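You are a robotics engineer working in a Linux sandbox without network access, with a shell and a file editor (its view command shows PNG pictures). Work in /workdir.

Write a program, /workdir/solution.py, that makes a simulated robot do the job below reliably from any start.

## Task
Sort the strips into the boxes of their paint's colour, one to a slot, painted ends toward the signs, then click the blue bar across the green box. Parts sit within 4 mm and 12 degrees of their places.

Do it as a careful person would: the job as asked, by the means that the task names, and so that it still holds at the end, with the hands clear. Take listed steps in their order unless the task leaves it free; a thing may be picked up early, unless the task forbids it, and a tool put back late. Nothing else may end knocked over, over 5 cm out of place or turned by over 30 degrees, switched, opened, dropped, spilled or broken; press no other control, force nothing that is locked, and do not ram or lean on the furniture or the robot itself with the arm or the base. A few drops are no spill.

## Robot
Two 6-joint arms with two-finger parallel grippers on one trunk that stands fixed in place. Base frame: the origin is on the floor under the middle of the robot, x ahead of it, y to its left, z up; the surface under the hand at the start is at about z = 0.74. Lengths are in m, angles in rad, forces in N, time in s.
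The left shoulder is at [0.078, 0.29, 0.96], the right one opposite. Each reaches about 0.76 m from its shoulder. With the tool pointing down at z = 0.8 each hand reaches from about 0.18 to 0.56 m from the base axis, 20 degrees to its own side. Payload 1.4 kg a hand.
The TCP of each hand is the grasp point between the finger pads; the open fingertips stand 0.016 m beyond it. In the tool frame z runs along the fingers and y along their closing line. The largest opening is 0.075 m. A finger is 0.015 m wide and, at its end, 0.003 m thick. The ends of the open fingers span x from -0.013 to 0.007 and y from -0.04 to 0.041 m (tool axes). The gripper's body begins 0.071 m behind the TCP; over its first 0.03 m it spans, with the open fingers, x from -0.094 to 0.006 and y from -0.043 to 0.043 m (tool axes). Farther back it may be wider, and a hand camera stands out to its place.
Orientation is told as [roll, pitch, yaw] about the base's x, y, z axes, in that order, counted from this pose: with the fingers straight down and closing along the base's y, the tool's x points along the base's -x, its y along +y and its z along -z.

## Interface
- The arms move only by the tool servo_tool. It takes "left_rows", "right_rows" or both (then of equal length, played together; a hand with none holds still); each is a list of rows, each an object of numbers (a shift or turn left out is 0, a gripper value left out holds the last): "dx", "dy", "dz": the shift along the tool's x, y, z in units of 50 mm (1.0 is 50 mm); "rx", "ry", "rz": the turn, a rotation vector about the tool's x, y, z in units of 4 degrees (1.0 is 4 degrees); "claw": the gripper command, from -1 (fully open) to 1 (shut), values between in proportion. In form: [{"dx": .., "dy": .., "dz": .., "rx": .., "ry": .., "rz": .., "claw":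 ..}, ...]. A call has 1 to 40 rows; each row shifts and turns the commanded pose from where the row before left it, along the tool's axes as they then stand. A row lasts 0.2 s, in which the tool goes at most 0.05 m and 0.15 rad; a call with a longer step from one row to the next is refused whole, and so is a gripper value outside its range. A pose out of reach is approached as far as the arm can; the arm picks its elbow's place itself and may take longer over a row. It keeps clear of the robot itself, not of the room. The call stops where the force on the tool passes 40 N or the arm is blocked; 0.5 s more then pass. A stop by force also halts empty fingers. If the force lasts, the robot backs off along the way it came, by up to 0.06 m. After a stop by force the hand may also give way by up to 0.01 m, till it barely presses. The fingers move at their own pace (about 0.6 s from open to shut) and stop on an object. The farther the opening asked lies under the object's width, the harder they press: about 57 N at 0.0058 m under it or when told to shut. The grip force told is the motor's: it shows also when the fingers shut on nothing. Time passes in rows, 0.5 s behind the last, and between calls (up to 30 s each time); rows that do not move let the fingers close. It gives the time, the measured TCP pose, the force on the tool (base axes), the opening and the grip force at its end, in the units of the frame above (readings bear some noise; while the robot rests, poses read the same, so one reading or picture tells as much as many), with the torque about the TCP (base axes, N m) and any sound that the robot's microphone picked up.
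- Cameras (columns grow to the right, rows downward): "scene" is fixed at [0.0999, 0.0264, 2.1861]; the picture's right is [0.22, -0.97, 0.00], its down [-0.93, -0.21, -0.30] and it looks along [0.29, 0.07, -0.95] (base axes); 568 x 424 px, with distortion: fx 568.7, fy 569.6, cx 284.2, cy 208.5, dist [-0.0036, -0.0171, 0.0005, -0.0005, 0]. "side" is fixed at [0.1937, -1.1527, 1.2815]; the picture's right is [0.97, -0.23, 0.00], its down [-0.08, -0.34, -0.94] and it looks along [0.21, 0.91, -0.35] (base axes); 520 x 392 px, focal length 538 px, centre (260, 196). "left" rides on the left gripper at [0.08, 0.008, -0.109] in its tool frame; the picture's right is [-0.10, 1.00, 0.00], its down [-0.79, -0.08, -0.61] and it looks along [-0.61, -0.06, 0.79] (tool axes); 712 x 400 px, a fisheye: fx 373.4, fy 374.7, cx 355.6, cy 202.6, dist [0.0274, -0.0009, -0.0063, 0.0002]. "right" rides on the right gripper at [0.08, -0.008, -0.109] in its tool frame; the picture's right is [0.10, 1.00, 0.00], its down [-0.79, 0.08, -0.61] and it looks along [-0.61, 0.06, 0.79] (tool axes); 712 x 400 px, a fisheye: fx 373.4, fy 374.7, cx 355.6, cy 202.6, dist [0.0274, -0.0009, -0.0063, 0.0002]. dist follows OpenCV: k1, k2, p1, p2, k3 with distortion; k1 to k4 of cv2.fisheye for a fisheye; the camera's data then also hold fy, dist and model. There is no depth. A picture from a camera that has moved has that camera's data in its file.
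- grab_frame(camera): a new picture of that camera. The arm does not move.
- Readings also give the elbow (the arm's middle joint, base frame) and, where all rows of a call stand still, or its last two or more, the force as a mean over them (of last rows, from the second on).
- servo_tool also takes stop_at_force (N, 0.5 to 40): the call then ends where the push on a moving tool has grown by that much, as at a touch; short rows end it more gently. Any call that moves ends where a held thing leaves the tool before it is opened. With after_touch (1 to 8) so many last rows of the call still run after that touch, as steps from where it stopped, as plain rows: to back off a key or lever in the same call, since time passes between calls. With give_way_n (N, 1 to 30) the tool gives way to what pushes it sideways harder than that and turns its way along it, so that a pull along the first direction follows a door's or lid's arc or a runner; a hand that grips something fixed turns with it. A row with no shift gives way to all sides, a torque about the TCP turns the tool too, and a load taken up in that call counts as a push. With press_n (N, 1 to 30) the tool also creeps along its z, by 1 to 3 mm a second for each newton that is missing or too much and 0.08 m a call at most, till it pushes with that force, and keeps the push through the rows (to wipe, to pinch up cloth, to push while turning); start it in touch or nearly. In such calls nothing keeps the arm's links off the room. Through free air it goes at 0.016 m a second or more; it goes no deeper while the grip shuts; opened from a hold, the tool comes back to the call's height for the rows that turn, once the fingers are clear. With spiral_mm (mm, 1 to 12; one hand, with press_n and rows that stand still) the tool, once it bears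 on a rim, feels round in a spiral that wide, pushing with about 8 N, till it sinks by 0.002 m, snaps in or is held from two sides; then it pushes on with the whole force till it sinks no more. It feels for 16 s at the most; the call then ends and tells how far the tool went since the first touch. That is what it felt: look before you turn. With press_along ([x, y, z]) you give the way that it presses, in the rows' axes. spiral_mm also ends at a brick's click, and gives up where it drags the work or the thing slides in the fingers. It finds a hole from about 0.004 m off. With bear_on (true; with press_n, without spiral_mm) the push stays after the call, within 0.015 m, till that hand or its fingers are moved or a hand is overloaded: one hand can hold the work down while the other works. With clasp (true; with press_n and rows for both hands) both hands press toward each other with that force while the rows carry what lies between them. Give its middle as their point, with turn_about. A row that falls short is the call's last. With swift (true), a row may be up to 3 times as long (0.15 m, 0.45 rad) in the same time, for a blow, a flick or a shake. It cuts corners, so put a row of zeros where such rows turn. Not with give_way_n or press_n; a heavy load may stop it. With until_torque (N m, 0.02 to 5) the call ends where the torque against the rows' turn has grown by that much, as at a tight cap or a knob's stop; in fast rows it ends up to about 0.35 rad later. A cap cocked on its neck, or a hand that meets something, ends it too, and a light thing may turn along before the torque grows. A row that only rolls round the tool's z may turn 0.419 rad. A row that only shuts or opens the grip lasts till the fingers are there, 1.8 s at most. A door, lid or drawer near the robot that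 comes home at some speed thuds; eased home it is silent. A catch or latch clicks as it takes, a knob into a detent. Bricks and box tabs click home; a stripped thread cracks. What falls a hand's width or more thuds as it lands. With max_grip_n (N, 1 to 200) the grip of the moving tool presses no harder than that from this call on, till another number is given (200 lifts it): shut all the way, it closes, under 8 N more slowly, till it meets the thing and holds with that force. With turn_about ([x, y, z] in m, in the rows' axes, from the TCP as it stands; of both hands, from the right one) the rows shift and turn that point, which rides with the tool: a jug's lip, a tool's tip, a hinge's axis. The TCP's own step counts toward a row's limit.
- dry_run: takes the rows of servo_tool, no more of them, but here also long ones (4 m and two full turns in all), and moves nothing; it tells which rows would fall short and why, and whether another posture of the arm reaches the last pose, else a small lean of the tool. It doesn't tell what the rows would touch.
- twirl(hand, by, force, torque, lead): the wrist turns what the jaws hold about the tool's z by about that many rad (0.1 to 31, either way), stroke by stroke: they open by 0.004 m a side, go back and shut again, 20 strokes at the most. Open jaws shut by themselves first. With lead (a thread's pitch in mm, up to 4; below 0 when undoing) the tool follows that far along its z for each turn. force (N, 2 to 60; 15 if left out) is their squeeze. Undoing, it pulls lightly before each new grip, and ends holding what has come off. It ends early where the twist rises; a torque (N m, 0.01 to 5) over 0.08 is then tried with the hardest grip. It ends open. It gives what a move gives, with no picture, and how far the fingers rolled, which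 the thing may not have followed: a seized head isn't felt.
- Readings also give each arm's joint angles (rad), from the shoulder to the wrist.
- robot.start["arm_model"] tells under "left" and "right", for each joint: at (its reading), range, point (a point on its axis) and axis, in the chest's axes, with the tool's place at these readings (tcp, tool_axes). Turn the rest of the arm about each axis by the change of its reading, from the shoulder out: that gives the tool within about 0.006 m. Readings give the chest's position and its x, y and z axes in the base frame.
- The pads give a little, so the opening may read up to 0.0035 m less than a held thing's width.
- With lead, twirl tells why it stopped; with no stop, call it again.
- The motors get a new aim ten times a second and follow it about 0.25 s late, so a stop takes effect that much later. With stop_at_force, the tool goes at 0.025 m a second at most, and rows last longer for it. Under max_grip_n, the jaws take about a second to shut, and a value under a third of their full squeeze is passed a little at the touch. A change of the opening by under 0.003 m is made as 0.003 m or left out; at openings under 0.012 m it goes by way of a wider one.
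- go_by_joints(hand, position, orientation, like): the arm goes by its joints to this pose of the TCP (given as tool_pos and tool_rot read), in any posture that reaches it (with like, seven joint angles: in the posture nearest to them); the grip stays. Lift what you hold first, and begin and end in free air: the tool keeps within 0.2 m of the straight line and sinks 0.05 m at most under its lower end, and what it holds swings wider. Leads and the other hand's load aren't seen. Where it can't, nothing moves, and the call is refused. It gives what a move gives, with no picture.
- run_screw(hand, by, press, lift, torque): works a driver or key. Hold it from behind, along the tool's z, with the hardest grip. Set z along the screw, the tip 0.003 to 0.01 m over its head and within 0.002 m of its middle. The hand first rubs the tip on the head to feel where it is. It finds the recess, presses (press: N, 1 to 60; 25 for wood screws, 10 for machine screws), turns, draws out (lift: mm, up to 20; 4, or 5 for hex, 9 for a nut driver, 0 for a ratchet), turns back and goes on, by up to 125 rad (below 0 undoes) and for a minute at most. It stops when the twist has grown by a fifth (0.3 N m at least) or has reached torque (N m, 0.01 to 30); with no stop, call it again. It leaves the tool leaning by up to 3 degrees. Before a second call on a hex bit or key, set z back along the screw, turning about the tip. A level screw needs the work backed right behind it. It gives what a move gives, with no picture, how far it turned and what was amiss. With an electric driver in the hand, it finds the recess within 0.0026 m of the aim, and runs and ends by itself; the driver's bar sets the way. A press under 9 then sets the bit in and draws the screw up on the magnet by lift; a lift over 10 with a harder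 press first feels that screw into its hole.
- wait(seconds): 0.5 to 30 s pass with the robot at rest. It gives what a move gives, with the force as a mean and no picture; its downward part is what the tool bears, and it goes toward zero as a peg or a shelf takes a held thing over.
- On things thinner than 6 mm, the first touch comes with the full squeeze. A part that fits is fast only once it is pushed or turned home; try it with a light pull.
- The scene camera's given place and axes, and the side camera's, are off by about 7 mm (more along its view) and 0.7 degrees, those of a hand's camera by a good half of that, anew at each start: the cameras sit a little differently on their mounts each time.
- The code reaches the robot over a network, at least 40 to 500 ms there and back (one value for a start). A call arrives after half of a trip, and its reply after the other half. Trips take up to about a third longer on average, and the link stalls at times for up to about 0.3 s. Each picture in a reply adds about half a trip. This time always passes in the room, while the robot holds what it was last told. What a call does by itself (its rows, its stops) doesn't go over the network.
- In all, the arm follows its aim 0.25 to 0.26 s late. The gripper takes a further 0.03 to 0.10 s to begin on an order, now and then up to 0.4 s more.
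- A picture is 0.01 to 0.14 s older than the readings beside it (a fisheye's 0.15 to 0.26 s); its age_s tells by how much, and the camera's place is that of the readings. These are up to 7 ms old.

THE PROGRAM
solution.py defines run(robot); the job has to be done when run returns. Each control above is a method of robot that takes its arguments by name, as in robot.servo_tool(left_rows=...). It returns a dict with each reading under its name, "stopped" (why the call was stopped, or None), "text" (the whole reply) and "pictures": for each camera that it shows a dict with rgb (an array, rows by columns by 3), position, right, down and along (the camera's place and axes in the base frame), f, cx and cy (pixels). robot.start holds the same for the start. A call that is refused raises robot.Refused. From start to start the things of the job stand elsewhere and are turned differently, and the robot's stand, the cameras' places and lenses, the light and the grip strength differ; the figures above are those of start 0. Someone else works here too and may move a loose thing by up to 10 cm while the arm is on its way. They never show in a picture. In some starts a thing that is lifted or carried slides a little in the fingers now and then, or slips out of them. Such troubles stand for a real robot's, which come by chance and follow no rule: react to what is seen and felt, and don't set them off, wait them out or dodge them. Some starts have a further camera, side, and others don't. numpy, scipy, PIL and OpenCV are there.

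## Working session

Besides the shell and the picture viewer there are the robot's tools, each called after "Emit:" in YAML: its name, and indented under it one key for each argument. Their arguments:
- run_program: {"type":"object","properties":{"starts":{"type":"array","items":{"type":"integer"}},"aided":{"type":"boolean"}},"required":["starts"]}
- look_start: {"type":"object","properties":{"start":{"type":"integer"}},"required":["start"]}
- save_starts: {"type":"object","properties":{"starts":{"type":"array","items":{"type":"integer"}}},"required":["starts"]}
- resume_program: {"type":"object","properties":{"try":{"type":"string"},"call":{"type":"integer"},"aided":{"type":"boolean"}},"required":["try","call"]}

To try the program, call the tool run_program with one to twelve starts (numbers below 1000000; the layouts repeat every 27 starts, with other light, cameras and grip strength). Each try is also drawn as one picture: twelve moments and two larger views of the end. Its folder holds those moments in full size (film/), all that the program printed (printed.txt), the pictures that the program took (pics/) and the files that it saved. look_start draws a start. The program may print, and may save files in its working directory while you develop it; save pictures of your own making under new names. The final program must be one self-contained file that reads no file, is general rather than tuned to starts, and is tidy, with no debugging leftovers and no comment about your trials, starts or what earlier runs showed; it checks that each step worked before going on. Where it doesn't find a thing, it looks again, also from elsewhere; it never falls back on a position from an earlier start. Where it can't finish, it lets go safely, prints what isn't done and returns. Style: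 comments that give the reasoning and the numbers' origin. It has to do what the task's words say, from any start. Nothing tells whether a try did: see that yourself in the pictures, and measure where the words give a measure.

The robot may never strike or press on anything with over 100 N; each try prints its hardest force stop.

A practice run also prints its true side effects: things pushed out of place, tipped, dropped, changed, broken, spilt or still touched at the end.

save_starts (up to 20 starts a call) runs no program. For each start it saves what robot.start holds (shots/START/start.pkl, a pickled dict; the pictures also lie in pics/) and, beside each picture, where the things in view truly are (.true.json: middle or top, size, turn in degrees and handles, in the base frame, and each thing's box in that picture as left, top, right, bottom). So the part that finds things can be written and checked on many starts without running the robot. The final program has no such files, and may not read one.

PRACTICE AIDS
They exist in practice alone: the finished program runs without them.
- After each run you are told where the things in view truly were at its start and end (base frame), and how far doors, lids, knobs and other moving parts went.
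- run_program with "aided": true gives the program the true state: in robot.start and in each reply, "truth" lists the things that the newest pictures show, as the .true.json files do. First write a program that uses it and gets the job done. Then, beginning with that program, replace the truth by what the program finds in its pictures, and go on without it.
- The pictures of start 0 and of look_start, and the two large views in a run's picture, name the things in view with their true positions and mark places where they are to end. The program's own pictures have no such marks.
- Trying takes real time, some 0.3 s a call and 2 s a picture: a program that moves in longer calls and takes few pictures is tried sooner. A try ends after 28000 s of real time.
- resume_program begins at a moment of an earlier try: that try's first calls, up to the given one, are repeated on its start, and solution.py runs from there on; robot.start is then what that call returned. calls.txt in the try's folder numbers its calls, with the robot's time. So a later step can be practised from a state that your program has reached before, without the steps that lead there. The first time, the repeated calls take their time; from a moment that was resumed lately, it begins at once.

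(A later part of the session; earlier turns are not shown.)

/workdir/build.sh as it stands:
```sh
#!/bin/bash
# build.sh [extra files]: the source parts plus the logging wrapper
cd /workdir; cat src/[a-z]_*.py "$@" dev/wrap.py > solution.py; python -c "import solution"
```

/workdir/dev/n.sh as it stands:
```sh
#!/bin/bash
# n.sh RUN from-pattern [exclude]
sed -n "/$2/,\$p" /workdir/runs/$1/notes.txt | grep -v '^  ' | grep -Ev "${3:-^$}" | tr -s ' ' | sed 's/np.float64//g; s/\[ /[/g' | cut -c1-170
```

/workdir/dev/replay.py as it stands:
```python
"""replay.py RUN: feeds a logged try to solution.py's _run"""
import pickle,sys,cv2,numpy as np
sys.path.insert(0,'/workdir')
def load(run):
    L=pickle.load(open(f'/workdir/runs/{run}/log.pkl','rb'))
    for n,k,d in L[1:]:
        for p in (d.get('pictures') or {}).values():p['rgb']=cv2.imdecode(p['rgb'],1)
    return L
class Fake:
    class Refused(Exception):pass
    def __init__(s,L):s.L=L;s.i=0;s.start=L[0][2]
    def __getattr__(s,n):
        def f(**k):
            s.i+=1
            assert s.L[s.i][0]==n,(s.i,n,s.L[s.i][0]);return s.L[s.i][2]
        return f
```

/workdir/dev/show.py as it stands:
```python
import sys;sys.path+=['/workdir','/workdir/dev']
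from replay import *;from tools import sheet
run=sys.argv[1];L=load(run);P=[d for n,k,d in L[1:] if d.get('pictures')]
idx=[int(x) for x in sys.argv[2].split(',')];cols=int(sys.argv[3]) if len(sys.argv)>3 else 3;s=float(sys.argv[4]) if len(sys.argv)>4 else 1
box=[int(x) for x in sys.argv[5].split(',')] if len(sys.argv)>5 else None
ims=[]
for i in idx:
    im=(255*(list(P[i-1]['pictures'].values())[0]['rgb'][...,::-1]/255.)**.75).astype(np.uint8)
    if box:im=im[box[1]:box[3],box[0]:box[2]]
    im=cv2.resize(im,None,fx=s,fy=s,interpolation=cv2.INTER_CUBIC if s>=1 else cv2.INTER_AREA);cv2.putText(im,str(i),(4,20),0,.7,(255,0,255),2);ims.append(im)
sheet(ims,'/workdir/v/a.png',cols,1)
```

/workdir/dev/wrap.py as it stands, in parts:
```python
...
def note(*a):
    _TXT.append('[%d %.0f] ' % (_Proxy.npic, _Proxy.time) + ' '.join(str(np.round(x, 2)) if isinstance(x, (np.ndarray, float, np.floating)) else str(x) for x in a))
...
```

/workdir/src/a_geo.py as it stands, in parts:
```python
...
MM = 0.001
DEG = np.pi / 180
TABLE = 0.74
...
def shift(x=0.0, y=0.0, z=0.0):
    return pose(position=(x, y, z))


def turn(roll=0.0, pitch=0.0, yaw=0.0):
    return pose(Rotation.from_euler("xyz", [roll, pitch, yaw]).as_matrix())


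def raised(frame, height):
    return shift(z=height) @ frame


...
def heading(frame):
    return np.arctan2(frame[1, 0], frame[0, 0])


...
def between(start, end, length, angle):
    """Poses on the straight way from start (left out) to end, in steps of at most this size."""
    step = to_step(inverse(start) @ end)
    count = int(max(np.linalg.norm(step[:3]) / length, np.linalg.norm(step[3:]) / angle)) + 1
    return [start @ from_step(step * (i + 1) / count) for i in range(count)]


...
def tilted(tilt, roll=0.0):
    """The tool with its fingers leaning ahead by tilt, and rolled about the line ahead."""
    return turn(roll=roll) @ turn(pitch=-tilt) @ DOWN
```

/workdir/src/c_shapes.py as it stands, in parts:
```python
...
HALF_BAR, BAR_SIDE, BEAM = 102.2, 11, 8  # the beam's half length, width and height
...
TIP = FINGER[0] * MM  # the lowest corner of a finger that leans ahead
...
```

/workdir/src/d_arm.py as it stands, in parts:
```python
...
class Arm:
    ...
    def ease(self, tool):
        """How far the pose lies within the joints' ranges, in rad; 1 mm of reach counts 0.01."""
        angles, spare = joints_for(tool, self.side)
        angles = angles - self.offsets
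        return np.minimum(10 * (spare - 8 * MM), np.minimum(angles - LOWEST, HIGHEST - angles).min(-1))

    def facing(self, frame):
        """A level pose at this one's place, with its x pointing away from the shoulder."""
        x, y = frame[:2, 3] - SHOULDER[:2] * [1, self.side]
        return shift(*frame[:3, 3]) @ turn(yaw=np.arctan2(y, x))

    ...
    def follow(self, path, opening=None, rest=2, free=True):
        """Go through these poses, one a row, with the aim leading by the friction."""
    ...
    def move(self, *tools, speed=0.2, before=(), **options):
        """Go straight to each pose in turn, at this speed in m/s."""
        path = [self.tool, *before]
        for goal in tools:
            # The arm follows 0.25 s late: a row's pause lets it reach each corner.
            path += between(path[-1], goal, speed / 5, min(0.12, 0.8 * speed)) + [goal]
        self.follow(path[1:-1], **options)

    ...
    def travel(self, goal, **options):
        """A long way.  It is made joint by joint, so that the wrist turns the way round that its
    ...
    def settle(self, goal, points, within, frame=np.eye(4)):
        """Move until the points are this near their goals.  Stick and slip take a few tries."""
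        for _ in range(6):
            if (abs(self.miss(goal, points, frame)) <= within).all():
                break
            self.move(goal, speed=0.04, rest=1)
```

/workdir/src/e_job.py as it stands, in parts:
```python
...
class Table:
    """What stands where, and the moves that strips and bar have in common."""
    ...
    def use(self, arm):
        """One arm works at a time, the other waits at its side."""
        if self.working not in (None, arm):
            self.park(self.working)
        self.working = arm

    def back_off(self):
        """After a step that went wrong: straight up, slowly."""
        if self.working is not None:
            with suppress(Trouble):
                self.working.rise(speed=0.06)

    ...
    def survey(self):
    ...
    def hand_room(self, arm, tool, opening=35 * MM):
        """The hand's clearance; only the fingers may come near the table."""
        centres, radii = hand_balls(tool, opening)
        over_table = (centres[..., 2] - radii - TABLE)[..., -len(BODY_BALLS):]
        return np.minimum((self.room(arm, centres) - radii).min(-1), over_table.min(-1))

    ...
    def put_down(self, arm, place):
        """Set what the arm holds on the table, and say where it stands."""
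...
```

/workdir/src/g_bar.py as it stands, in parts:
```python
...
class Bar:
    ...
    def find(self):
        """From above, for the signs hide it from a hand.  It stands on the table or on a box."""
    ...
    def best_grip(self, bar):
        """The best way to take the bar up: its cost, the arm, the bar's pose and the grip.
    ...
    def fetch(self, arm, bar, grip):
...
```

Emit:
run_program:
  starts: [10,4,1,18]

```text
start 10: the program ran to its end; ended at 527 s after 366 calls; force stops 0; side effects: none; picture: runs/017_start10/film.png
truly, at the start (base frame, m): yellow-tipped strip middle [0.528, 0.414, 0.766], turned -79.0 degrees; green-tipped strip middle [0.532, 0.392, 0.766], turned -79.0 degrees; green-tipped strip middle [0.537, 0.371, 0.766], turned 101.0 degrees; yellow-tipped strip middle [0.541, 0.349, 0.766], turned -79.0 degrees; green-tipped strip middle [0.545, 0.327, 0.766], turned -79.0 degrees; yellow-tipped strip middle [0.549, 0.306, 0.766], turned 101.0 degrees; yellow-tipped strip middle [0.553, 0.284, 0.766], turned -79.0 degrees; green-tipped strip middle [0.557, 0.263, 0.766], turned -79.0 degrees; green-tipped strip middle [0.45, -0.247, 0.766], turned -104.0 degrees; red-tipped strip middle [0.445, -0.269, 0.766], turned 76.0 degrees; green-tipped strip middle [0.439, -0.29, 0.766], turned -104.0 degrees; green-tipped strip middle [0.434, -0.311, 0.766], turned -104.0 degrees; red-tipped strip middle [0.429, -0.333, 0.766], turned -104.0 degrees; red-tipped strip middle [0.424, -0.354, 0.766], turned -104.0 degrees; green-tipped strip middle [0.419, -0.375, 0.766], turned 76.0 degrees; red-tipped strip middle [0.414, -0.397, 0.766], turned -104.0 degrees
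truly, at the end (base frame, m): yellow-tipped strip middle [0.528, 0.414, 0.766], turned -79.0 degrees; green-tipped strip middle [0.532, 0.392, 0.766], turned -79.0 degrees; green-tipped strip middle [0.537, 0.371, 0.766], turned 101.0 degrees; yellow-tipped strip middle [0.541, 0.349, 0.766], turned -79.0 degrees; green-tipped strip middle [0.545, 0.327, 0.766], turned -79.0 degrees; yellow-tipped strip middle [0.549, 0.306, 0.766], turned 101.0 degrees; yellow-tipped strip middle [0.553, 0.284, 0.766], turned -79.0 degrees; green-tipped strip middle [0.557, 0.263, 0.766], turned -79.0 degrees; green-tipped strip middle [0.45, -0.247, 0.766], turned -104.0 degrees; red-tipped strip middle [0.445, -0.269, 0.766], turned 76.0 degrees; green-tipped strip middle [0.439, -0.29, 0.766], turned -104.0 degrees; green-tipped strip middle [0.434, -0.311, 0.766], turned -104.0 degrees; red-tipped strip middle [0.429, -0.333, 0.766], turned -104.0 degrees; red-tipped strip middle [0.424, -0.354, 0.766], turned -104.0 degrees; green-tipped strip middle [0.419, -0.375, 0.766], turned 76.0 degrees; red-tipped strip middle [0.414, -0.397, 0.766], turned -104.0 degrees
Traceback (most recent call last):
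  File "solution.py", line 1617, in run
    _run(_Proxy(robot))
    ~~~~^^^^^^^^^^^^^^^
  File "solution.py", line 1573, in run
    Bar(table).fit()
    ~~~~~~~~~~~~~~^^
  File "solution.py", line 1324, in fit
    raise Trouble("the bar does not get into its place")
<run_path>.Trouble: the bar does not get into its place

start 4: the program ran to its end; ended at 215 s after 139 calls; force stops 0; side effects: none; picture: runs/017_start4/film.png
truly, at the start (base frame, m): yellow-tipped strip middle [0.502, 0.466, 0.766], turned -85.0 degrees; green-tipped strip middle [0.504, 0.444, 0.766], turned -85.0 degrees; green-tipped strip middle [0.505, 0.423, 0.766], turned 95.0 degrees; yellow-tipped strip middle [0.507, 0.401, 0.766], turned -85.0 degrees; green-tipped strip middle [0.509, 0.379, 0.766], turned -85.0 degrees; yellow-tipped strip middle [0.511, 0.357, 0.766], turned 95.0 degrees; yellow-tipped strip middle [0.513, 0.335, 0.766], turned -85.0 degrees; green-tipped strip middle [0.515, 0.313, 0.766], turned -85.0 degrees; green-tipped strip middle [0.431, -0.243, 0.766], turned -88.0 degrees; red-tipped strip middle [0.431, -0.265, 0.766], turned 92.0 degrees; green-tipped strip middle [0.432, -0.287, 0.766], turned -88.0 degrees; green-tipped strip middle [0.433, -0.309, 0.766], turned -88.0 degrees; red-tipped strip middle [0.434, -0.331, 0.766], turned -88.0 degrees; red-tipped strip middle [0.435, -0.353, 0.766], turned -88.0 degrees; green-tipped strip middle [0.436, -0.375, 0.766], turned 92.0 degrees; red-tipped strip middle [0.437, -0.397, 0.766], turned -88.0 degrees
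truly, at the end (base frame, m): yellow-tipped strip middle [0.502, 0.466, 0.766], turned -85.0 degrees; green-tipped strip middle [0.504, 0.444, 0.766], turned -85.0 degrees; green-tipped strip middle [0.505, 0.423, 0.766], turned 95.0 degrees; yellow-tipped strip middle [0.507, 0.401, 0.766], turned -85.0 degrees; green-tipped strip middle [0.509, 0.379, 0.766], turned -85.0 degrees; yellow-tipped strip middle [0.511, 0.357, 0.766], turned 95.0 degrees; yellow-tipped strip middle [0.513, 0.335, 0.766], turned -85.0 degrees; green-tipped strip middle [0.515, 0.313, 0.766], turned -85.0 degrees; green-tipped strip middle [0.431, -0.243, 0.766], turned -88.0 degrees; red-tipped strip middle [0.431, -0.265, 0.766], turned 92.0 degrees; green-tipped strip middle [0.432, -0.287, 0.766], turned -88.0 degrees; green-tipped strip middle [0.433, -0.309, 0.766], turned -88.0 degrees; red-tipped strip middle [0.434, -0.331, 0.766], turned -88.0 degrees; red-tipped strip middle [0.435, -0.353, 0.766], turned -88.0 degrees; green-tipped strip middle [0.436, -0.375, 0.766], turned 92.0 degrees; red-tipped strip middle [0.437, -0.397, 0.766], turned -88.0 degrees

start 1: the program ran to its end; ended at 702 s after 389 calls; force stops 0; side effects: none; picture: runs/017_start1/film.png
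truly, at the start (base frame, m): yellow-tipped strip middle [0.458, 0.58, 0.766], turned -66.0 degrees; green-tipped strip middle [0.467, 0.56, 0.766], turned -66.0 degrees; green-tipped strip middle [0.476, 0.539, 0.766], turned 114.0 degrees; yellow-tipped strip middle [0.485, 0.519, 0.766], turned -66.0 degrees; green-tipped strip middle [0.494, 0.499, 0.766], turned -66.0 degrees; yellow-tipped strip middle [0.503, 0.479, 0.766], turned 114.0 degrees; yellow-tipped strip middle [0.512, 0.459, 0.766], turned -66.0 degrees; green-tipped strip middle [0.521, 0.439, 0.766], turned -66.0 degrees; green-tipped strip middle [0.547, -0.145, 0.766], turned -81.0 degrees; red-tipped strip middle [0.55, -0.167, 0.766], turned 99.0 degrees; green-tipped strip middle [0.554, -0.188, 0.766], turned -81.0 degrees; green-tipped strip middle [0.557, -0.21, 0.766], turned -81.0 degrees; red-tipped strip middle [0.561, -0.232, 0.766], turned -81.0 degrees; red-tipped strip middle [0.565, -0.253, 0.766], turned -81.0 degrees; green-tipped strip middle [0.568, -0.275, 0.766], turned 99.0 degrees; red-tipped strip middle [0.572, -0.297, 0.766], turned -81.0 degrees
truly, at the end (base frame, m): yellow-tipped strip middle [0.458, 0.58, 0.766], turned -66.0 degrees; green-tipped strip middle [0.467, 0.56, 0.766], turned -66.0 degrees; green-tipped strip middle [0.476, 0.539, 0.766], turned 114.0 degrees; yellow-tipped strip middle [0.485, 0.519, 0.766], turned -66.0 degrees; green-tipped strip middle [0.494, 0.499, 0.766], turned -66.0 degrees; yellow-tipped strip middle [0.503, 0.479, 0.766], turned 114.0 degrees; yellow-tipped strip middle [0.512, 0.459, 0.766], turned -66.0 degrees; green-tipped strip middle [0.521, 0.439, 0.766], turned -66.0 degrees; green-tipped strip middle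 [0.547, -0.145, 0.766], turned -81.0 degrees; red-tipped strip middle [0.55, -0.167, 0.766], turned 99.0 degrees; green-tipped strip middle [0.554, -0.188, 0.766], turned -81.0 degrees; green-tipped strip middle [0.557, -0.21, 0.766], turned -81.0 degrees; red-tipped strip middle [0.561, -0.232, 0.766], turned -81.0 degrees; red-tipped strip middle [0.565, -0.253, 0.766], turned -81.0 degrees; green-tipped strip middle [0.568, -0.275, 0.766], turned 99.0 degrees; red-tipped strip middle [0.572, -0.297, 0.766], turned -81.0 degrees
Traceback (most recent call last):
  File "solution.py", line 1617, in run
    _run(_Proxy(robot))
    ~~~~^^^^^^^^^^^^^^^
  File "solution.py", line 1573, in run
    Bar(table).fit()
    ~~~~~~~~~~~~~~^^
  File "solution.py", line 1324, in fit
    raise Trouble("the bar does not get into its place")
<run_path>.Trouble: the bar does not get into its place

start 18: the program ran to its end; ended at 197 s after 116 calls; force stops 0; side effects: none; picture: runs/017_start18/film.png
truly, at the start (base frame, m): yellow-tipped strip middle [0.542, 0.415, 0.766], turned -96.0 degrees; green-tipped strip middle [0.54, 0.393, 0.766], turned -96.0 degrees; green-tipped strip middle [0.537, 0.371, 0.766], turned 84.0 degrees; yellow-tipped strip middle [0.535, 0.349, 0.766], turned -96.0 degrees; green-tipped strip middle [0.532, 0.327, 0.766], turned -96.0 degrees; yellow-tipped strip middle [0.53, 0.305, 0.766], turned 84.0 degrees; yellow-tipped strip middle [0.528, 0.283, 0.766], turned -96.0 degrees; green-tipped strip middle [0.525, 0.261, 0.766], turned -96.0 degrees; green-tipped strip middle [0.421, -0.299, 0.766], turned -71.0 degrees; red-tipped strip middle [0.428, -0.32, 0.766], turned 109.0 degrees; green-tipped strip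 middle [0.435, -0.34, 0.766], turned -71.0 degrees; green-tipped strip middle [0.443, -0.361, 0.766], turned -71.0 degrees; red-tipped strip middle [0.45, -0.382, 0.766], turned -71.0 degrees; red-tipped strip middle [0.457, -0.402, 0.766], turned -71.0 degrees; green-tipped strip middle [0.465, -0.423, 0.766], turned 109.0 degrees; red-tipped strip middle [0.472, -0.444, 0.766], turned -71.0 degrees
truly, at the end (base frame, m): yellow-tipped strip middle [0.542, 0.415, 0.766], turned -96.0 degrees; green-tipped strip middle [0.54, 0.393, 0.766], turned -96.0 degrees; green-tipped strip middle [0.537, 0.371, 0.766], turned 84.0 degrees; yellow-tipped strip middle [0.535, 0.349, 0.766], turned -96.0 degrees; green-tipped strip middle [0.532, 0.327, 0.766], turned -96.0 degrees; yellow-tipped strip middle [0.53, 0.305, 0.766], turned 84.0 degrees; yellow-tipped strip middle [0.528, 0.283, 0.766], turned -96.0 degrees; green-tipped strip middle [0.525, 0.261, 0.766], turned -96.0 degrees; green-tipped strip middle [0.421, -0.299, 0.766], turned -71.0 degrees; red-tipped strip middle [0.428, -0.32, 0.766], turned 109.0 degrees; green-tipped strip middle [0.435, -0.34, 0.766], turned -71.0 degrees; green-tipped strip middle [0.443, -0.361, 0.766], turned -71.0 degrees; red-tipped strip middle [0.45, -0.382, 0.766], turned -71.0 degrees; red-tipped strip middle [0.457, -0.402, 0.766], turned -71.0 degrees; green-tipped strip middle [0.465, -0.423, 0.766], turned 109.0 degrees; red-tipped strip middle [0.472, -0.444, 0.766], turned -71.0 degrees
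```

```bash
cd /workdir; dev/n.sh 017_start10 'place plan' '\] (boxes|flat|press|TEXT|scene|spot)' | head -50; echo; dev/n.sh 017_start1 'place plan' '\] (boxes|flat|press|TEXT|scene|spot)' | head -60
```

```text
[16 72] place plan right 40 36 0 0.17
[17 77] bar 0.82 0.83 [0.58 2.28 -0.01 0. 0. 6.43] [696.72 -18.42 755.99]
[17 77] plan 196.98 ('right', array([88, 20, -33]), -5, (0.07))
[17 77] drag plan 58.96 [0.13 -20. 0. ] ('right', (-80.0), 10, 10, 58, 25, array([0.66, 0.21, -0.72]))
[19 105] TROUBLE Trouble('the bar is not felt')
[20 112] bar 0.85 0.81 [-1.1 2.08 -0.01 0. 0. -12.91] [699.96 -17.17 755.99]
[20 112] plan 178.9 ('right', array([70, 30, -33]), -3, (0.06))
[20 112] drag plan 59.5 [0.44 -20. 0. ] ('right', (-80.0), 10, 10, 54, 30, array([0.66, 0.21, -0.72]))
[22 121] bar 0.84 0.96 [2.52 -1.17 2.24 -0. -1.89 -4.54] [701.08 -14.63 758.23]
[22 141] TROUBLE Trouble('the bar is not felt')
[23 148] bar 0.82 0.82 [1.03 0.72 -0. 0. 0. 1. ] [704.24 -15. 756. ]
[23 148] plan 179.86 ('right', array([70, 26, -36]), -3, (0.08))
[23 148] drag plan 62.33 [-3.45 -19.7 0. ] ('right', (-60.0), 2, 8, 52, 6, array([0.72, -0.14, -0.68]))
[25 170] drag off [8.21 1.78 -0.08] [1.59 0.16 -11.4 ]
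[26 173] dragged [12.38 5.01 0.76] [4.4 2. 1.7]
[28 180] bar 0.75 0.81 [-2.06 0.8 -0.01 0. 0. 0.72] [704.28 -15.08 755.99]
[28 180] plan 179.87 ('right', array([70, 26, -36]), -3, (0.08))
[28 180] drag plan 62.33 [-3.46 -19.7 0. ] ('right', (-60.0), 2, 8, 52, 6, array([0.72, -0.14, -0.68]))
[30 208] drag off [14.79 3.09 -1.52] [1.77 0.08 -19.9 ]
[31 210] dragged [17.87 8.54 -0.39] [4.8 2.7 4.3]
[33 217] bar 0.85 0.81 [-2.42 0.57 -0.01 0. 0. 2.06] [704.51 -15.44 755.99]
[33 217] plan 179.87 ('right', array([70, 26, -36]), -3, (0.07))
[33 217] drag plan 62.33 [-3.43 -19.7 0. ] ('right', (-60.0), 2, 8, 51, 5, array([0.72, -0.14, -0.68]))
[35 244] drag off [13.08 3.42 -1.38] [0.33 0.08 -20.12]
[36 246] dragged [16.19 6.49 -0.49] [5.2 1.6 3.5]
[38 253] bar 0.84 0.8 [0.94 0.14 -0.01 0. 0. 4.74] [704.82 -15.07 755.99]
[38 253] plan 179.9 ('right', array([70, 26, -36]), -3, (0.07))
[38 253] drag plan 62.33 [-3.38 -19.71 0. ] ('right', (-60.0), 2, 8, 53, 12, array([0.69, 0.24, -0.68]))
[39 262] bar 0.49 0.56 [6.58 -5. 2.87 0.01 -10.87 2.68] [709.56 -8.3 758.87]
[39 262] TROUBLE Moved('the bar is not where it was')
[40 268] bar 0.9 0.8 [0.87 0.17 -0.01 0. 0. 4.98] [704.8 -15.14 755.99]
[40 268] plan 179.9 ('right', array([70, 26, -36]), -3, (0.07))
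[40 268] drag plan 62.33 [-3.37 -19.71 0. ] ('right', (-60.0), 2, 8, 53, 12, array([0.69, 0.24, -0.68]))
[41 276] bar 0.66 0.78 [-1.16 -4.12 2.26 0.01 -20.64 15.12] [708.96 -16.14 758.25]
[42 278] bar 0.71 0.81 [1.36 -4.35 1.37 0. -4.11 0.43] [709.09 -13.6 757.36]
[42 295] drag off [14.21 4.69 -1.51] [5.2 1.33 -15.31]
[43 297] dragged [18.91 7.79 -0.05] [5.7 2.3 3.6]
[45 304] bar 0.78 0.79 [0.67 2.99 -0.01 0. 0. 4.59] [704.99 -15.43 755.99]
[45 304] plan 179.9 ('right', array([70, 26, -36]), -3, (0.07))
[45 304] drag plan 61.33 [-3.38 -19.71 0. ] ('right', (-60.0), 2, 8, 52, 6, array([0.72, -0.14, -0.68]))
[47 333] TROUBLE Trouble('the bar is not felt')
[48 340] bar 0.87 0.82 [-2.26 2.87 -0.01 0. 0. 6.22] [705.21 -15.36 755.99]
[48 340] plan 179.91 ('right', array([70, 26, -36]), -3, (0.06))
[48 340] drag plan 61.33 [-3.35 -19.72 0. ] ('right', (-60.0), 2, 8, 53, 12, array([0.69, 0.24, -0.68]))
[49 349] bar 0.65 0.8 [-1.59 -4.85 1.72 0. -13.95 10.93] [710.13 -16.75 757.72]
[50 350] bar 0.54 0.7 [1.92 -5.4 2.96 0. -5.14 0.18] [710.52 -13.22 758.95]
[50 350] TROUBLE Moved('the bar is not where it was')
[51 357] bar 0.92 0.82 [-2.17 2.9 -0.01 0. 0. 6.19] [705.18 -15.27 755.99]
[51 357] plan 179.91 ('right', array([70, 26, -36]), -3, (0.06))
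[51 357] drag plan 61.33 [-3.35 -19.72 0. ] ('right', (-60.0), 2, 8, 53, 12, array([0.69, 0.24, -0.68]))

[16 82] place plan left 40 22 0 0.17
[17 88] bar 0.82 1.0 [3.35 0.18 -0.01 -0. 0.01 -2.76] [788.44 379.29 755.99]
[17 88] plan 103.7 ('left', array([70, 26, -42]), 9, (0.03))
[17 88] drag plan 75.6 [-17.68 -9.34 0. ] ('left', (20.0), 2, 2, 26, 9, array([0.9 , -0.13, -0.42]))
[18 96] bar 0.97 0.94 [0. 6.29 0.53 0. -0.67 8.93] [784.41 384.12 756.53]
[19 99] bar 0.99 1.0 [2.56 5.24 2.02 0. -1.24 6.54] [787.05 384.96 758.01]
[19 123] TROUBLE Trouble('the bar is not felt')
[20 130] bar 0.82 0.99 [-6.89 0.76 -0.01 -0. 0.01 -2.33] [789.23 379.15 755.99]
[20 130] plan 106.59 ('left', array([70, 26, -42]), 9, (0.02))
[20 130] drag plan 72.09 [-17.68 -9.35 0. ] ('left', (20.0), 2, 2, 26, 9, array([0.9 , -0.13, -0.42]))
[21 139] bar 1.0 0.96 [-0. 6.34 0.05 0. -0.34 7.46] [785.17 384.01 756.05]
[22 141] bar 1.0 1.0 [2.53 4.93 1.23 0. -1.68 3.14] [788.01 384.55 757.23]
[22 168] TROUBLE Trouble('the bar is not felt')
[23 175] bar 0.82 0.98 [-2.03 0.5 -0.01 -0. 0.01 -3.59] [790.12 379.08 755.99]
[23 175] plan 107.59 ('left', array([70, 26, -42]), 9, (0.01))
[23 175] drag plan 74.36 [-17.69 -9.33 0. ] ('left', (20.0), 2, 2, 26, 9, array([0.9 , -0.13, -0.42]))
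[24 184] bar 0.97 0.92 [0. 5.92 0.4 -0. -0.83 7.55] [786.33 383.63 756.4 ]
[25 186] bar 1.0 1.0 [2.74 5.16 1.58 0. -3.98 9.54] [788.92 384.8 757.58]
[25 210] TROUBLE Trouble('the bar is not felt')
[26 218] bar 0.8 1.0 [-6.75 1.1 -0.01 -0. 0.01 -3.36] [792.12 379.51 755.99]
[26 218] plan 107.1 ('left', array([70, 26, -42]), 10, (-0.01))
[26 218] drag plan 64.37 [-19.24 -5.45 0. ] ('left', (20.0), 2, 2, 26, 9, array([0.9 , -0.13, -0.42]))
[27 227] bar 0.98 0.89 [-0. 6.62 0.49 0. -0.44 5.87] [787.88 384.6 756.49]
[28 229] bar 0.99 0.98 [2.53 4.8 1.69 0. -4.11 8.71] [790.99 384.81 757.68]
[28 254] TROUBLE Trouble('the bar is not felt')
[29 262] bar 0.83 1.0 [-2.49 1.24 -0.01 -0. 0.01 -4.59] [792.29 379.35 755.99]
[29 262] plan 107.79 ('left', array([70, 26, -42]), 10, (-0.01))
[29 262] drag plan 65.36 [-19.25 -5.42 0. ] ('left', (20.0), 2, 2, 26, 9, array([0.9 , -0.13, -0.42]))
[30 270] bar 0.99 0.97 [0. 6.76 0.44 -0. -0.47 8.79] [787.98 384.55 756.44]
[31 273] bar 1.0 0.95 [2.69 5.11 3.49 0. -5.77 9.88] [791.1 385. 759.48]
[31 300] TROUBLE Trouble('the bar is not felt')
[32 308] bar 0.83 0.99 [-2.05 0.96 -0.01 -0. 0.01 -4.49] [792.81 379.42 755.99]
[32 308] plan 113.6 ('left', array([70, 26, -42]), 10, (-0.02))
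[32 308] drag plan 67.4 [-19.25 -5.43 0. ] ('left', (20.0), 2, 2, 26, 9, array([0.9 , -0.13, -0.42]))
[33 316] bar 0.96 0.94 [-0. 6.61 0.53 0. -1.51 6.86] [788.59 384.5 756.52]
[34 319] bar 0.99 0.98 [3.15 5.36 2.42 0. -2.24 4.44] [791.81 385.55 758.41]
[34 345] TROUBLE Trouble('the bar is not felt')
[35 352] bar 0.81 1.0 [-0.69 0.11 -0.01 -0. 0.01 -4.84] [794.4 379.64 755.99]
[35 352] plan 123.86 ('left', array([70, 30, -42]), 5, (0.09))
[35 352] drag plan 73.91 [-19.25 -5.42 0. ] ('left', (20.0), 2, 2, 37, 7, array([0.84, 0.34, -0.42]))
[36 362] bar 0.94 0.96 [5.48 4.66 0.26 -0.01 -13.35 11.41] [795.63 386.72 756.25]
[37 364] bar 0.73 0.83 [4.66 1.95 0.44 -0.01 -13.02 7.45] [796.73 384.12 756.43]
[37 389] TROUBLE Trouble('the bar is not felt')
[38 398] bar 0.82 0.98 [3.92 -0.05 -0.01 -0. 0.01 -6.56] [795.03 379.48 755.99]
[38 398] plan 121.03 ('left', array([70, 30, -42]), 6, (0.09))
[38 398] drag plan 76.85 [-19.26 -5.39 0. ] ('left', (20.0), 2, 2, 36, 7, array([0.84, 0.34, -0.42]))
[39 407] bar 0.94 0.96 [4.59 3.22 0.09 -0.02 -12.82 10.71] [796.51 384.89 756.09]
[40 409] bar 0.83 0.86 [3.72 2.44 -0.05 -0.01 -11.67 10.11] [796.34 383.73 755.94]
[40 434] TROUBLE Trouble('the bar is not felt')
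[41 443] bar 0.83 1.0 [-1.4 0.67 -0.01 -0. 0.01 -4.69] [796.5 379.61 755.99]
[41 443] plan 132.04 ('left', array([70, 30, -42]), 4, (0.07))
[41 443] drag plan 88.92 [-19.25 -5.42 0. ] ('left', (20.0), 2, 2, 36, 7, array([0.84, 0.34, -0.42]))
[42 452] bar 0.93 0.94 [5.01 3.91 0.39 -0.02 -12.73 10.37] [797.85 385.82 756.38]
[43 454] bar 0.91 0.93 [4.18 2.01 0.43 -0.01 -14.38 5.61] [798.43 383.82 756.42]
[43 479] TROUBLE Trouble('the bar is not felt')
[44 488] bar 0.79 0.99 [-0.84 0.35 -0.01 -0. 0.01 -4.81] [797.13 379.73 755.99]
[44 488] plan 136.86 ('left', array([70, 30, -42]), 4, (0.07))
[44 488] drag plan 89.31 [-19.25 -5.42 0. ] ('left', (20.0), 2, 2, 36, 7, array([0.84, 0.34, -0.42]))
[45 497] bar 0.93 0.92 [4.66 2.81 0.2 -0.01 -13.58 7.54] [798.93 384.87 756.2 ]
[46 499] bar 0.78 0.79 [5.03 2.46 -0.3 -0.01 -11.74 6.37] [799.43 384.84 755.69]
```

```bash
cd /workdir; dev/n.sh 017_start4 'place plan' '\] (boxes|flat|press|TEXT|scene|spot|at|off)' | head -50; echo; dev/n.sh 017_start18 'place plan' '\] (boxes|flat|press|TEXT|scene|spot|bar|at|off)' | head -60
```

```text
[16 71] place plan left 40 22 0 0.32
[17 75] bar 0.87 0.9 [0.59 0.46 -0.01 0. 0. -12.97] [674.44 170.5 755.99]
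[17 75] plan 132.19 ('left', array([70, 39, 15]), 1, (0.06))
[17 75] drag plan 37.0 [0.96 19.98 -0. ] ('left', (-60.0), 2, 2, 0, 17, array([0.63, -0.19, -0.75]))
[18 85] bar 0.8 0.79 [3.62 -4.35 0.43 -0.01 0.6 16.44] [678.15 174.77 756.42]
[19 86] bar 0.8 0.76 [0.7 -3.26 0.66 -0.01 0.88 9.53] [677.55 171.71 756.66]
[19 97] drag off [10.75 -1.02 0.16] [3.28 1.22 -9.4 ]
[20 100] dragged [12.22 -6.66 0.63] [6.1 -2.3 1.6]
[22 107] bar 0.93 0.91 [0.88 0.21 -0.01 0. 0. 4.1 ] [683.64 200.83 755.99]
[22 107] plan 31.0 ('left', array([88, 26, 18]), 15, (0.07))
[23 114] bar 0.92 0.89 [-3. 3.53 0.93 -0. -3.5 0.43] [686.58 204.41 756.93]
[24 115] bar 0.86 0.89 [-2.53 2.54 -0.16 -0. -1.81 -1.98] [685.69 203.77 755.84]
[25 116] bar 0.91 0.91 [-2.25 2.69 0.91 -0. -3.05 -3.33] [685.89 203.52 756.91]
[26 118] bar 0.82 0.88 [-1.93 3.42 0.56 0. -3.53 -1.67] [686.66 203.33 756.55]
[27 119] bar 0.88 0.98 [-1.87 3.77 0.56 0. -3.94 -3.13] [687.02 203.34 756.56]
[28 120] bar 0.88 0.96 [-2.55 3.96 0.92 0. -3.38 -2.12] [687.09 204.04 756.91]
[29 122] bar 0.87 0.84 [-2.68 3.01 1.06 0. -2.51 -1.3 ] [686.12 204.01 757.05]
[30 129] bar 0.86 0.92 [-2.37 3.08 -0.39 0. -1.45 -2.4 ] [686.25 203.71 755.6 ]
[30 131] shut 24.8 58.2
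[31 138] bar 0.8 0.94 [0.42 -0.56 -0.53 19.77 0.94 -2.79] [554.38 204.03 847.34]
[31 138] free place [298.85 -78.36] -105.0 0.75
[31 148] stands [-1.01 -0.78 -1.07 0.96 2.23 3.24] [-0.5 -0.9 1.3]
[32 157] bar 1.0 1.0 [3.07 -0.52 -0.01 -0. 0. 15.96] [298.35 -76.19 755.99]
[33 164] bar 0.97 0.75 [5.05 0.84 -0.3 -0. -3.02 -1.44] [297.84 -81.28 755.69]
[34 166] bar 0.9 0.8 [0.94 0.1 0.55 -0. -8.43 -1.82] [298.19 -77.12 756.54]
[35 167] bar 0.95 0.79 [0.97 0.92 0.4 -0. -11.92 2.07] [298.98 -77.37 756.39]
[35 169] shut 21.4 28.7
[36 176] bar 0.93 0.86 [-0.22 0.32 -0.16 2.95 -2.19 -4.08] [517.99 45.05 818.5 ]
[37 177] bar 0.9 0.95 [0.85 -0.16 -0.28 -11.69 0.37 -0.41] [520.31 43.27 812.93]
[38 183] bar 0.94 0.93 [-1.22 0.09 0.55 -3.37 -1.23 -1.87] [519.74 41.34 783.88]
[39 194] bar 0.95 0.98 [1.01 0.2 0.3 7.17 -4.08 0.14] [519.34 41.16 781.43]
[39 194] lies [1.02 0.19 -0.12 1.01 0.21 0.71]
[39 208] SOUND heard snap
[40 210] bar 0.95 0.95 [0.83 0.38 -0.68 5.1 -1.58 0.1 ] [520.33 41.13 781.39]
[40 210] lies [0.83 0.37 -0.84 0.83 0.39 -0.51]

[16 71] place plan left 40 36 0 0.05
[17 76] plan 65.23 ('left', array([88, 30, -30]), 12, (0.04))
[22 96] shut 26.2 53.4
[23 103] free place [344.71 -89.38] -75.0 0.76
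[23 119] stands [3.93 -0.79 2.29 -12.52 -18.67 0.68] [-1.4 0.3 2.7]
[26 139] shut 21.3 31.7
[30 170] lies [0.97 0.83 -0.27 0.97 0.29 0.7 ]
[30 188] SOUND heard snap
[31 191] lies [0.91 0.6 -1.04 0.91 0.4 -0.33]
```

```bash
cd /workdir; dev/n.sh 017_start10 'place plan' '\] (boxes|flat|TEXT|scene|spot)' | sed -n '5,23p;47,64p' ; python dev/show.py 017_start10 19,22,26,27 2 0.9
```

```text
[19 90] press -2.7 [690.98 -101.71 784.81] [-7.4 -2. 0.6]
[19 91] press -0.98 [691.41 -101.59 781.59] [1. 0.4 2.7]
[19 92] press -2.59 [691.8 -101.46 781.7 ] [-4.7 -0.5 0.4]
[19 93] press -4.2 [691.78 -101.45 781.81] [1.4 0.3 1. ]
[19 94] press -5.61 [694.33 -100.72 781.72] [-2.5 -1.5 0.6]
[19 94] press -7.33 [694.27 -100.57 781.94] [-5.8 -1.8 0.4]
[19 96] press -6.76 [694.63 -100.46 779.87] [-6.1 -1. 4.1]
[19 96] press -9.45 [700.31 -98.66 781.06] [4.9 1.3 4.3]
[19 97] press -10.35 [698.45 -99.46 780.46] [-1.3 0. 3. ]
[19 98] press -10.1 [699.78 -99.15 778.71] [2.9 1.4 4.9]
[19 99] press -11.6 [699.78 -99.15 778.71] [-5. -1.5 6.1]
[19 100] press -13.34 [700.05 -99.07 778.95] [-3.3 -0.7 6.1]
[19 101] press -14.61 [702.47 -98.34 778.72] [-5.4 -1.9 5.9]
[19 102] press -15.84 [703.93 -97.91 778.45] [-0.2 0.7 7.2]
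[19 103] press -17.38 [705.26 -97.51 778.49] [-5.5 -0.9 6.6]
[19 104] press -19.3 [706.77 -97.06 778.9 ] [3. -0.3 6.4]
[19 105] press -19.26 [707.01 -96.99 777.37] [1.4 0.7 8.9]
[19 105] TROUBLE Trouble('the bar is not felt')
[20 112] bar 0.85 0.81 [-1.1 2.08 -0.01 0. 0. -12.91] [699.96 -17.17 755.99]
[23 148] drag plan 62.33 [-3.45 -19.7 0. ] ('right', (-60.0), 2, 8, 52, 6, array([0.72, -0.14, -0.68]))
[25 162] press -0.4 [701.33 -76.47 780.65] [4.1 1.9 1.8]
[25 163] press -2.16 [699.75 -77.09 780.91] [-4.9 -2.1 0.8]
[25 164] press -3.35 [700.55 -76.33 780.59] [-6.6 -3. 1.9]
[25 165] press -3.89 [702.13 -76.79 779.63] [3.1 0.3 2.4]
[25 166] press -5.49 [703.76 -76.06 779.74] [1.4 0.3 4.9]
[25 167] press -7.38 [703.57 -75.91 780.13] [-5.3 -4.3 2.6]
[25 168] press -7.98 [704.55 -75.36 779.23] [-5.2 -2.5 4.8]
[25 169] press -8.6 [704.43 -75.41 778.34] [-4.8 -2.5 6.1]
[25 170] press -9.9 [704.69 -75.31 778.15] [-4.3 -2.4 7.7]
[25 170] press -11.32 [704.67 -75.31 778.06] [-5.1 -2.3 9.6]
[25 170] drag off [8.21 1.78 -0.08] [1.59 0.16 -11.4 ]
[26 173] dragged [12.38 5.01 0.76] [4.4 2. 1.7]
[28 180] bar 0.75 0.81 [-2.06 0.8 -0.01 0. 0. 0.72] [704.28 -15.08 755.99]
[28 180] plan 179.87 ('right', array([70, 26, -36]), -3, (0.08))
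[28 180] drag plan 62.33 [-3.46 -19.7 0. ] ('right', (-60.0), 2, 8, 52, 6, array([0.72, -0.14, -0.68]))
[30 193] press -1.09 [698.81 -76.73 781.84] [-0.3 -1.1 1.4]
[30 194] press -1.41 [699.39 -76.48 780.66] [1.5 0. 2.4]
```

View /workdir/v/a.png

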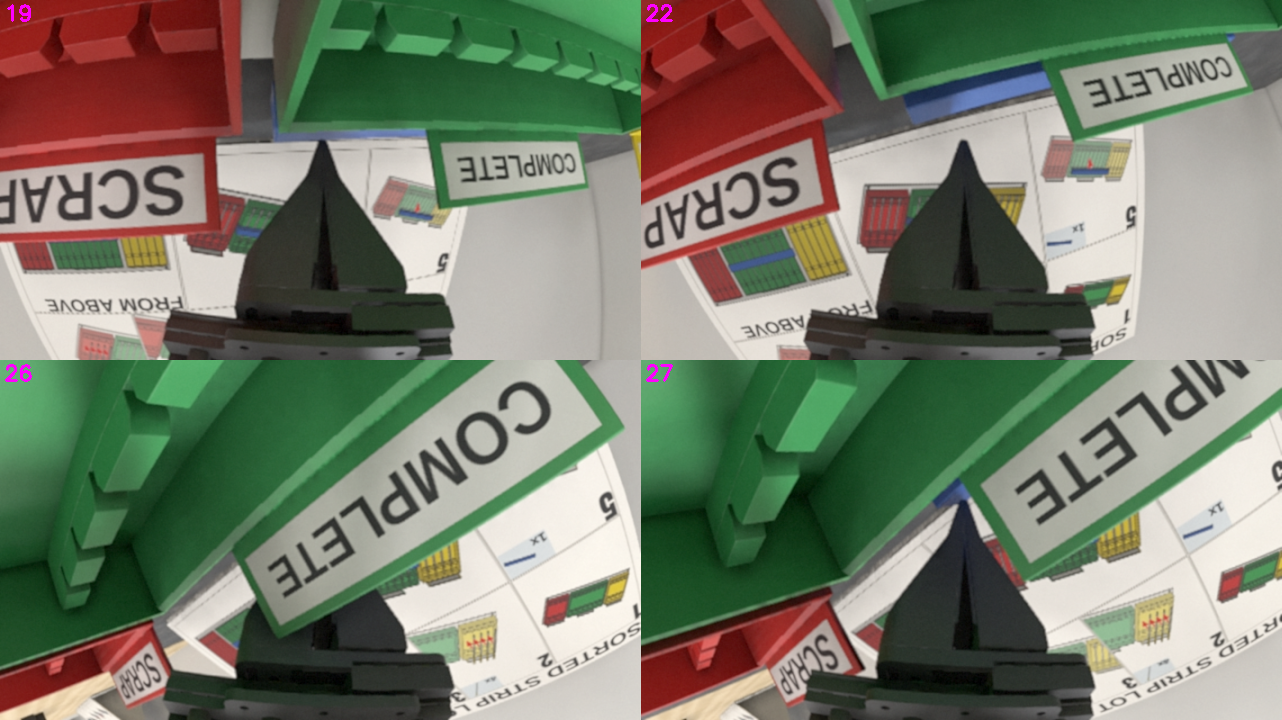

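```bash
cd /workdir; cat > dev/t_drag.py <<'E'


def run(robot):
    table = Table(robot)
    table.survey()
    B = Bar(table)
    arm = table.arms[0]
    B.fetch(*B.best_grip(B.find())[1:])
    table.put_down(arm, shift(0.50, -0.0, TABLE + 0.016) @ shift(-0.2, 0.0) @ turn(yaw=-60 * DEG))
    bar = B.find()
    sign = 1
    for lean, spin, force in ((20, 0, 6), (44, 0, 6), (44, 45, 6), (44, 90, 6), (44, -90, 6), (44, -45, 6), (60, 90, 5), (60, -90, 5), (44, 0, 3), (44, 90, 3)):
      try:
        start = arm.facing(bar @ shift(0, 0, BEAM * MM)) @ tilted(lean * DEG) @ turn(yaw=spin * DEG) @ shift(*-TIP)
        note('=== test', lean, spin, force, arm.ease(start), table.hand_room(arm, start, 0) * 1000)
        if arm.ease(start) < -0.03 or table.hand_room(arm, start, 0) < 0.004:
            continue
        table.use(arm)
        arm.travel(raised(start, 25 * MM), opening=0)
        arm.move(raised(start, 6 * MM), speed=0.04)
        arm.settle(raised(start, 5 * MM), [TIP], 2 * MM)
        goal = arm.tool
        for k in range(20):
            miss = (start - arm.tool)[:3, 3] * [0.7, 0.7, 0] - [0, 0, 1.5 * MM]
            goal = shift(*miss) @ goal
            arm.follow([goal], rest=1, free=False)
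            if arm.force[2] > force:
                break
        note('pressed', (arm.tool - start)[:3, 3] * 1000, (goal - start)[:3, 3] * 1000, arm.force)
        way = bar[:3, 0] * np.sign(bar[1, 0]) * 0.05 * sign
        sign = -sign
        arm.follow(between(goal, shift(*way) @ goal, 7 * MM, 1), free=False)
        note('dragged', (arm.tool - start)[:3, 3] * 1000, arm.force)
        arm.move(raised(arm.tool, 15 * MM), speed=0.04, rest=0)
        new = B.find()
        note('MOVED', (new - bar)[:2, 3] * 1000, 'of', way[:2] * 1000, (heading(new) - heading(bar)) / DEG)
        bar = new
      except Trouble as e:
        note('TROUBLE', e); table.back_off()
    table.use(None)
E
./build.sh dev/t_drag.py
```

```text
(no output)
```

Emit:
run_program:
  starts: [12]

```text
start 12: the program ran to its end; ended at 188 s after 105 calls; force stops 0; side effects: none; picture: runs/018_start12/film.png
truly, at the start (base frame, m): yellow-tipped strip middle [0.498, 0.498, 0.766], turned -86.0 degrees; green-tipped strip middle [0.499, 0.476, 0.766], turned -86.0 degrees; green-tipped strip middle [0.501, 0.454, 0.766], turned 94.0 degrees; yellow-tipped strip middle [0.502, 0.432, 0.766], turned -86.0 degrees; green-tipped strip middle [0.503, 0.41, 0.766], turned -86.0 degrees; yellow-tipped strip middle [0.505, 0.388, 0.766], turned 94.0 degrees; yellow-tipped strip middle [0.506, 0.366, 0.766], turned -86.0 degrees; green-tipped strip middle [0.508, 0.344, 0.766], turned -86.0 degrees; green-tipped strip middle [0.412, -0.192, 0.766], turned -73.0 degrees; red-tipped strip middle [0.418, -0.213, 0.766], turned 107.0 degrees; green-tipped strip middle [0.425, -0.234, 0.766], turned -73.0 degrees; green-tipped strip middle [0.432, -0.255, 0.766], turned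 -73.0 degrees; red-tipped strip middle [0.438, -0.276, 0.766], turned -73.0 degrees; red-tipped strip middle [0.445, -0.297, 0.766], turned -73.0 degrees; green-tipped strip middle [0.451, -0.318, 0.766], turned 107.0 degrees; red-tipped strip middle [0.458, -0.339, 0.766], turned -73.0 degrees
truly, at the end (base frame, m): yellow-tipped strip middle [0.498, 0.498, 0.766], turned -86.0 degrees; green-tipped strip middle [0.499, 0.476, 0.766], turned -86.0 degrees; green-tipped strip middle [0.501, 0.454, 0.766], turned 94.0 degrees; yellow-tipped strip middle [0.502, 0.432, 0.766], turned -86.0 degrees; green-tipped strip middle [0.503, 0.41, 0.766], turned -86.0 degrees; yellow-tipped strip middle [0.505, 0.388, 0.766], turned 94.0 degrees; yellow-tipped strip middle [0.506, 0.366, 0.766], turned -86.0 degrees; green-tipped strip middle [0.508, 0.344, 0.766], turned -86.0 degrees; green-tipped strip middle [0.412, -0.192, 0.766], turned -73.0 degrees; red-tipped strip middle [0.418, -0.213, 0.766], turned 107.0 degrees; green-tipped strip middle [0.425, -0.234, 0.766], turned -73.0 degrees; green-tipped strip middle [0.432, -0.255, 0.766], turned -73.0 degrees; red-tipped strip middle [0.438, -0.276, 0.766], turned -73.0 degrees; red-tipped strip middle [0.445, -0.297, 0.766], turned -73.0 degrees; green-tipped strip middle [0.451, -0.318, 0.766], turned 107.0 degrees; red-tipped strip middle [0.458, -0.339, 0.766], turned -73.0 degrees
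```

```bash
cd /workdir; dev/n.sh 018_start12 'stands' '\] (boxes|flat|press |TEXT|scene|spot|bar)' 
```

```text
[24 110] stands [2.47 -0.18 -0.72 0.32 -5.99 1.44] [1.7 -0.5 -0.3]
[25 120] === test 20 0 6 1.01 25.94
[25 135] pressed [0.76 -1.04 -1.06] [-2.14 2.51 -4.2 ] [-0.8 0.9 9.9]
[25 137] dragged [-19.47 36.63 -0.31] [1.9 -3.1 2.4]
[26 144] MOVED [-18.21 35.1 ] of [-24.95 43.33] 0.11
[26 144] === test 44 0 6 0.36 -13.92
[26 144] === test 44 45 6 0.32 6.09
[26 157] pressed [1.45 -1.48 1.29] [-1.77 2.44 -2.61] [-1.8 0.5 7.1]
[26 159] dragged [27.51 -46.42 1.63] [-0.8 2.1 2.6]
[27 166] MOVED [27.18 -47. ] of [25.03 -43.28] -0.03
[27 166] === test 44 90 6 0.45 -2.78
[27 166] === test 44 -90 6 0.45 -10.89
[27 166] === test 44 -45 6 0.55 -18.5
[27 166] === test 60 90 5 0.08 -8.11
[27 166] === test 60 -90 5 0.08 -25.74
[27 166] === test 44 0 3 0.58 16.09
[27 178] pressed [1.89 -1.98 1.39] [-0.2 0.33 -1.19] [-0.7 1.5 4.7]
[27 181] dragged [-23.65 40.4 1.01] [0.3 -1.8 -1.1]
[28 188] MOVED [-3.91 8.21] of [-25.01 43.29] 0.01
[28 188] === test 44 90 3 0.41 -6.76
```

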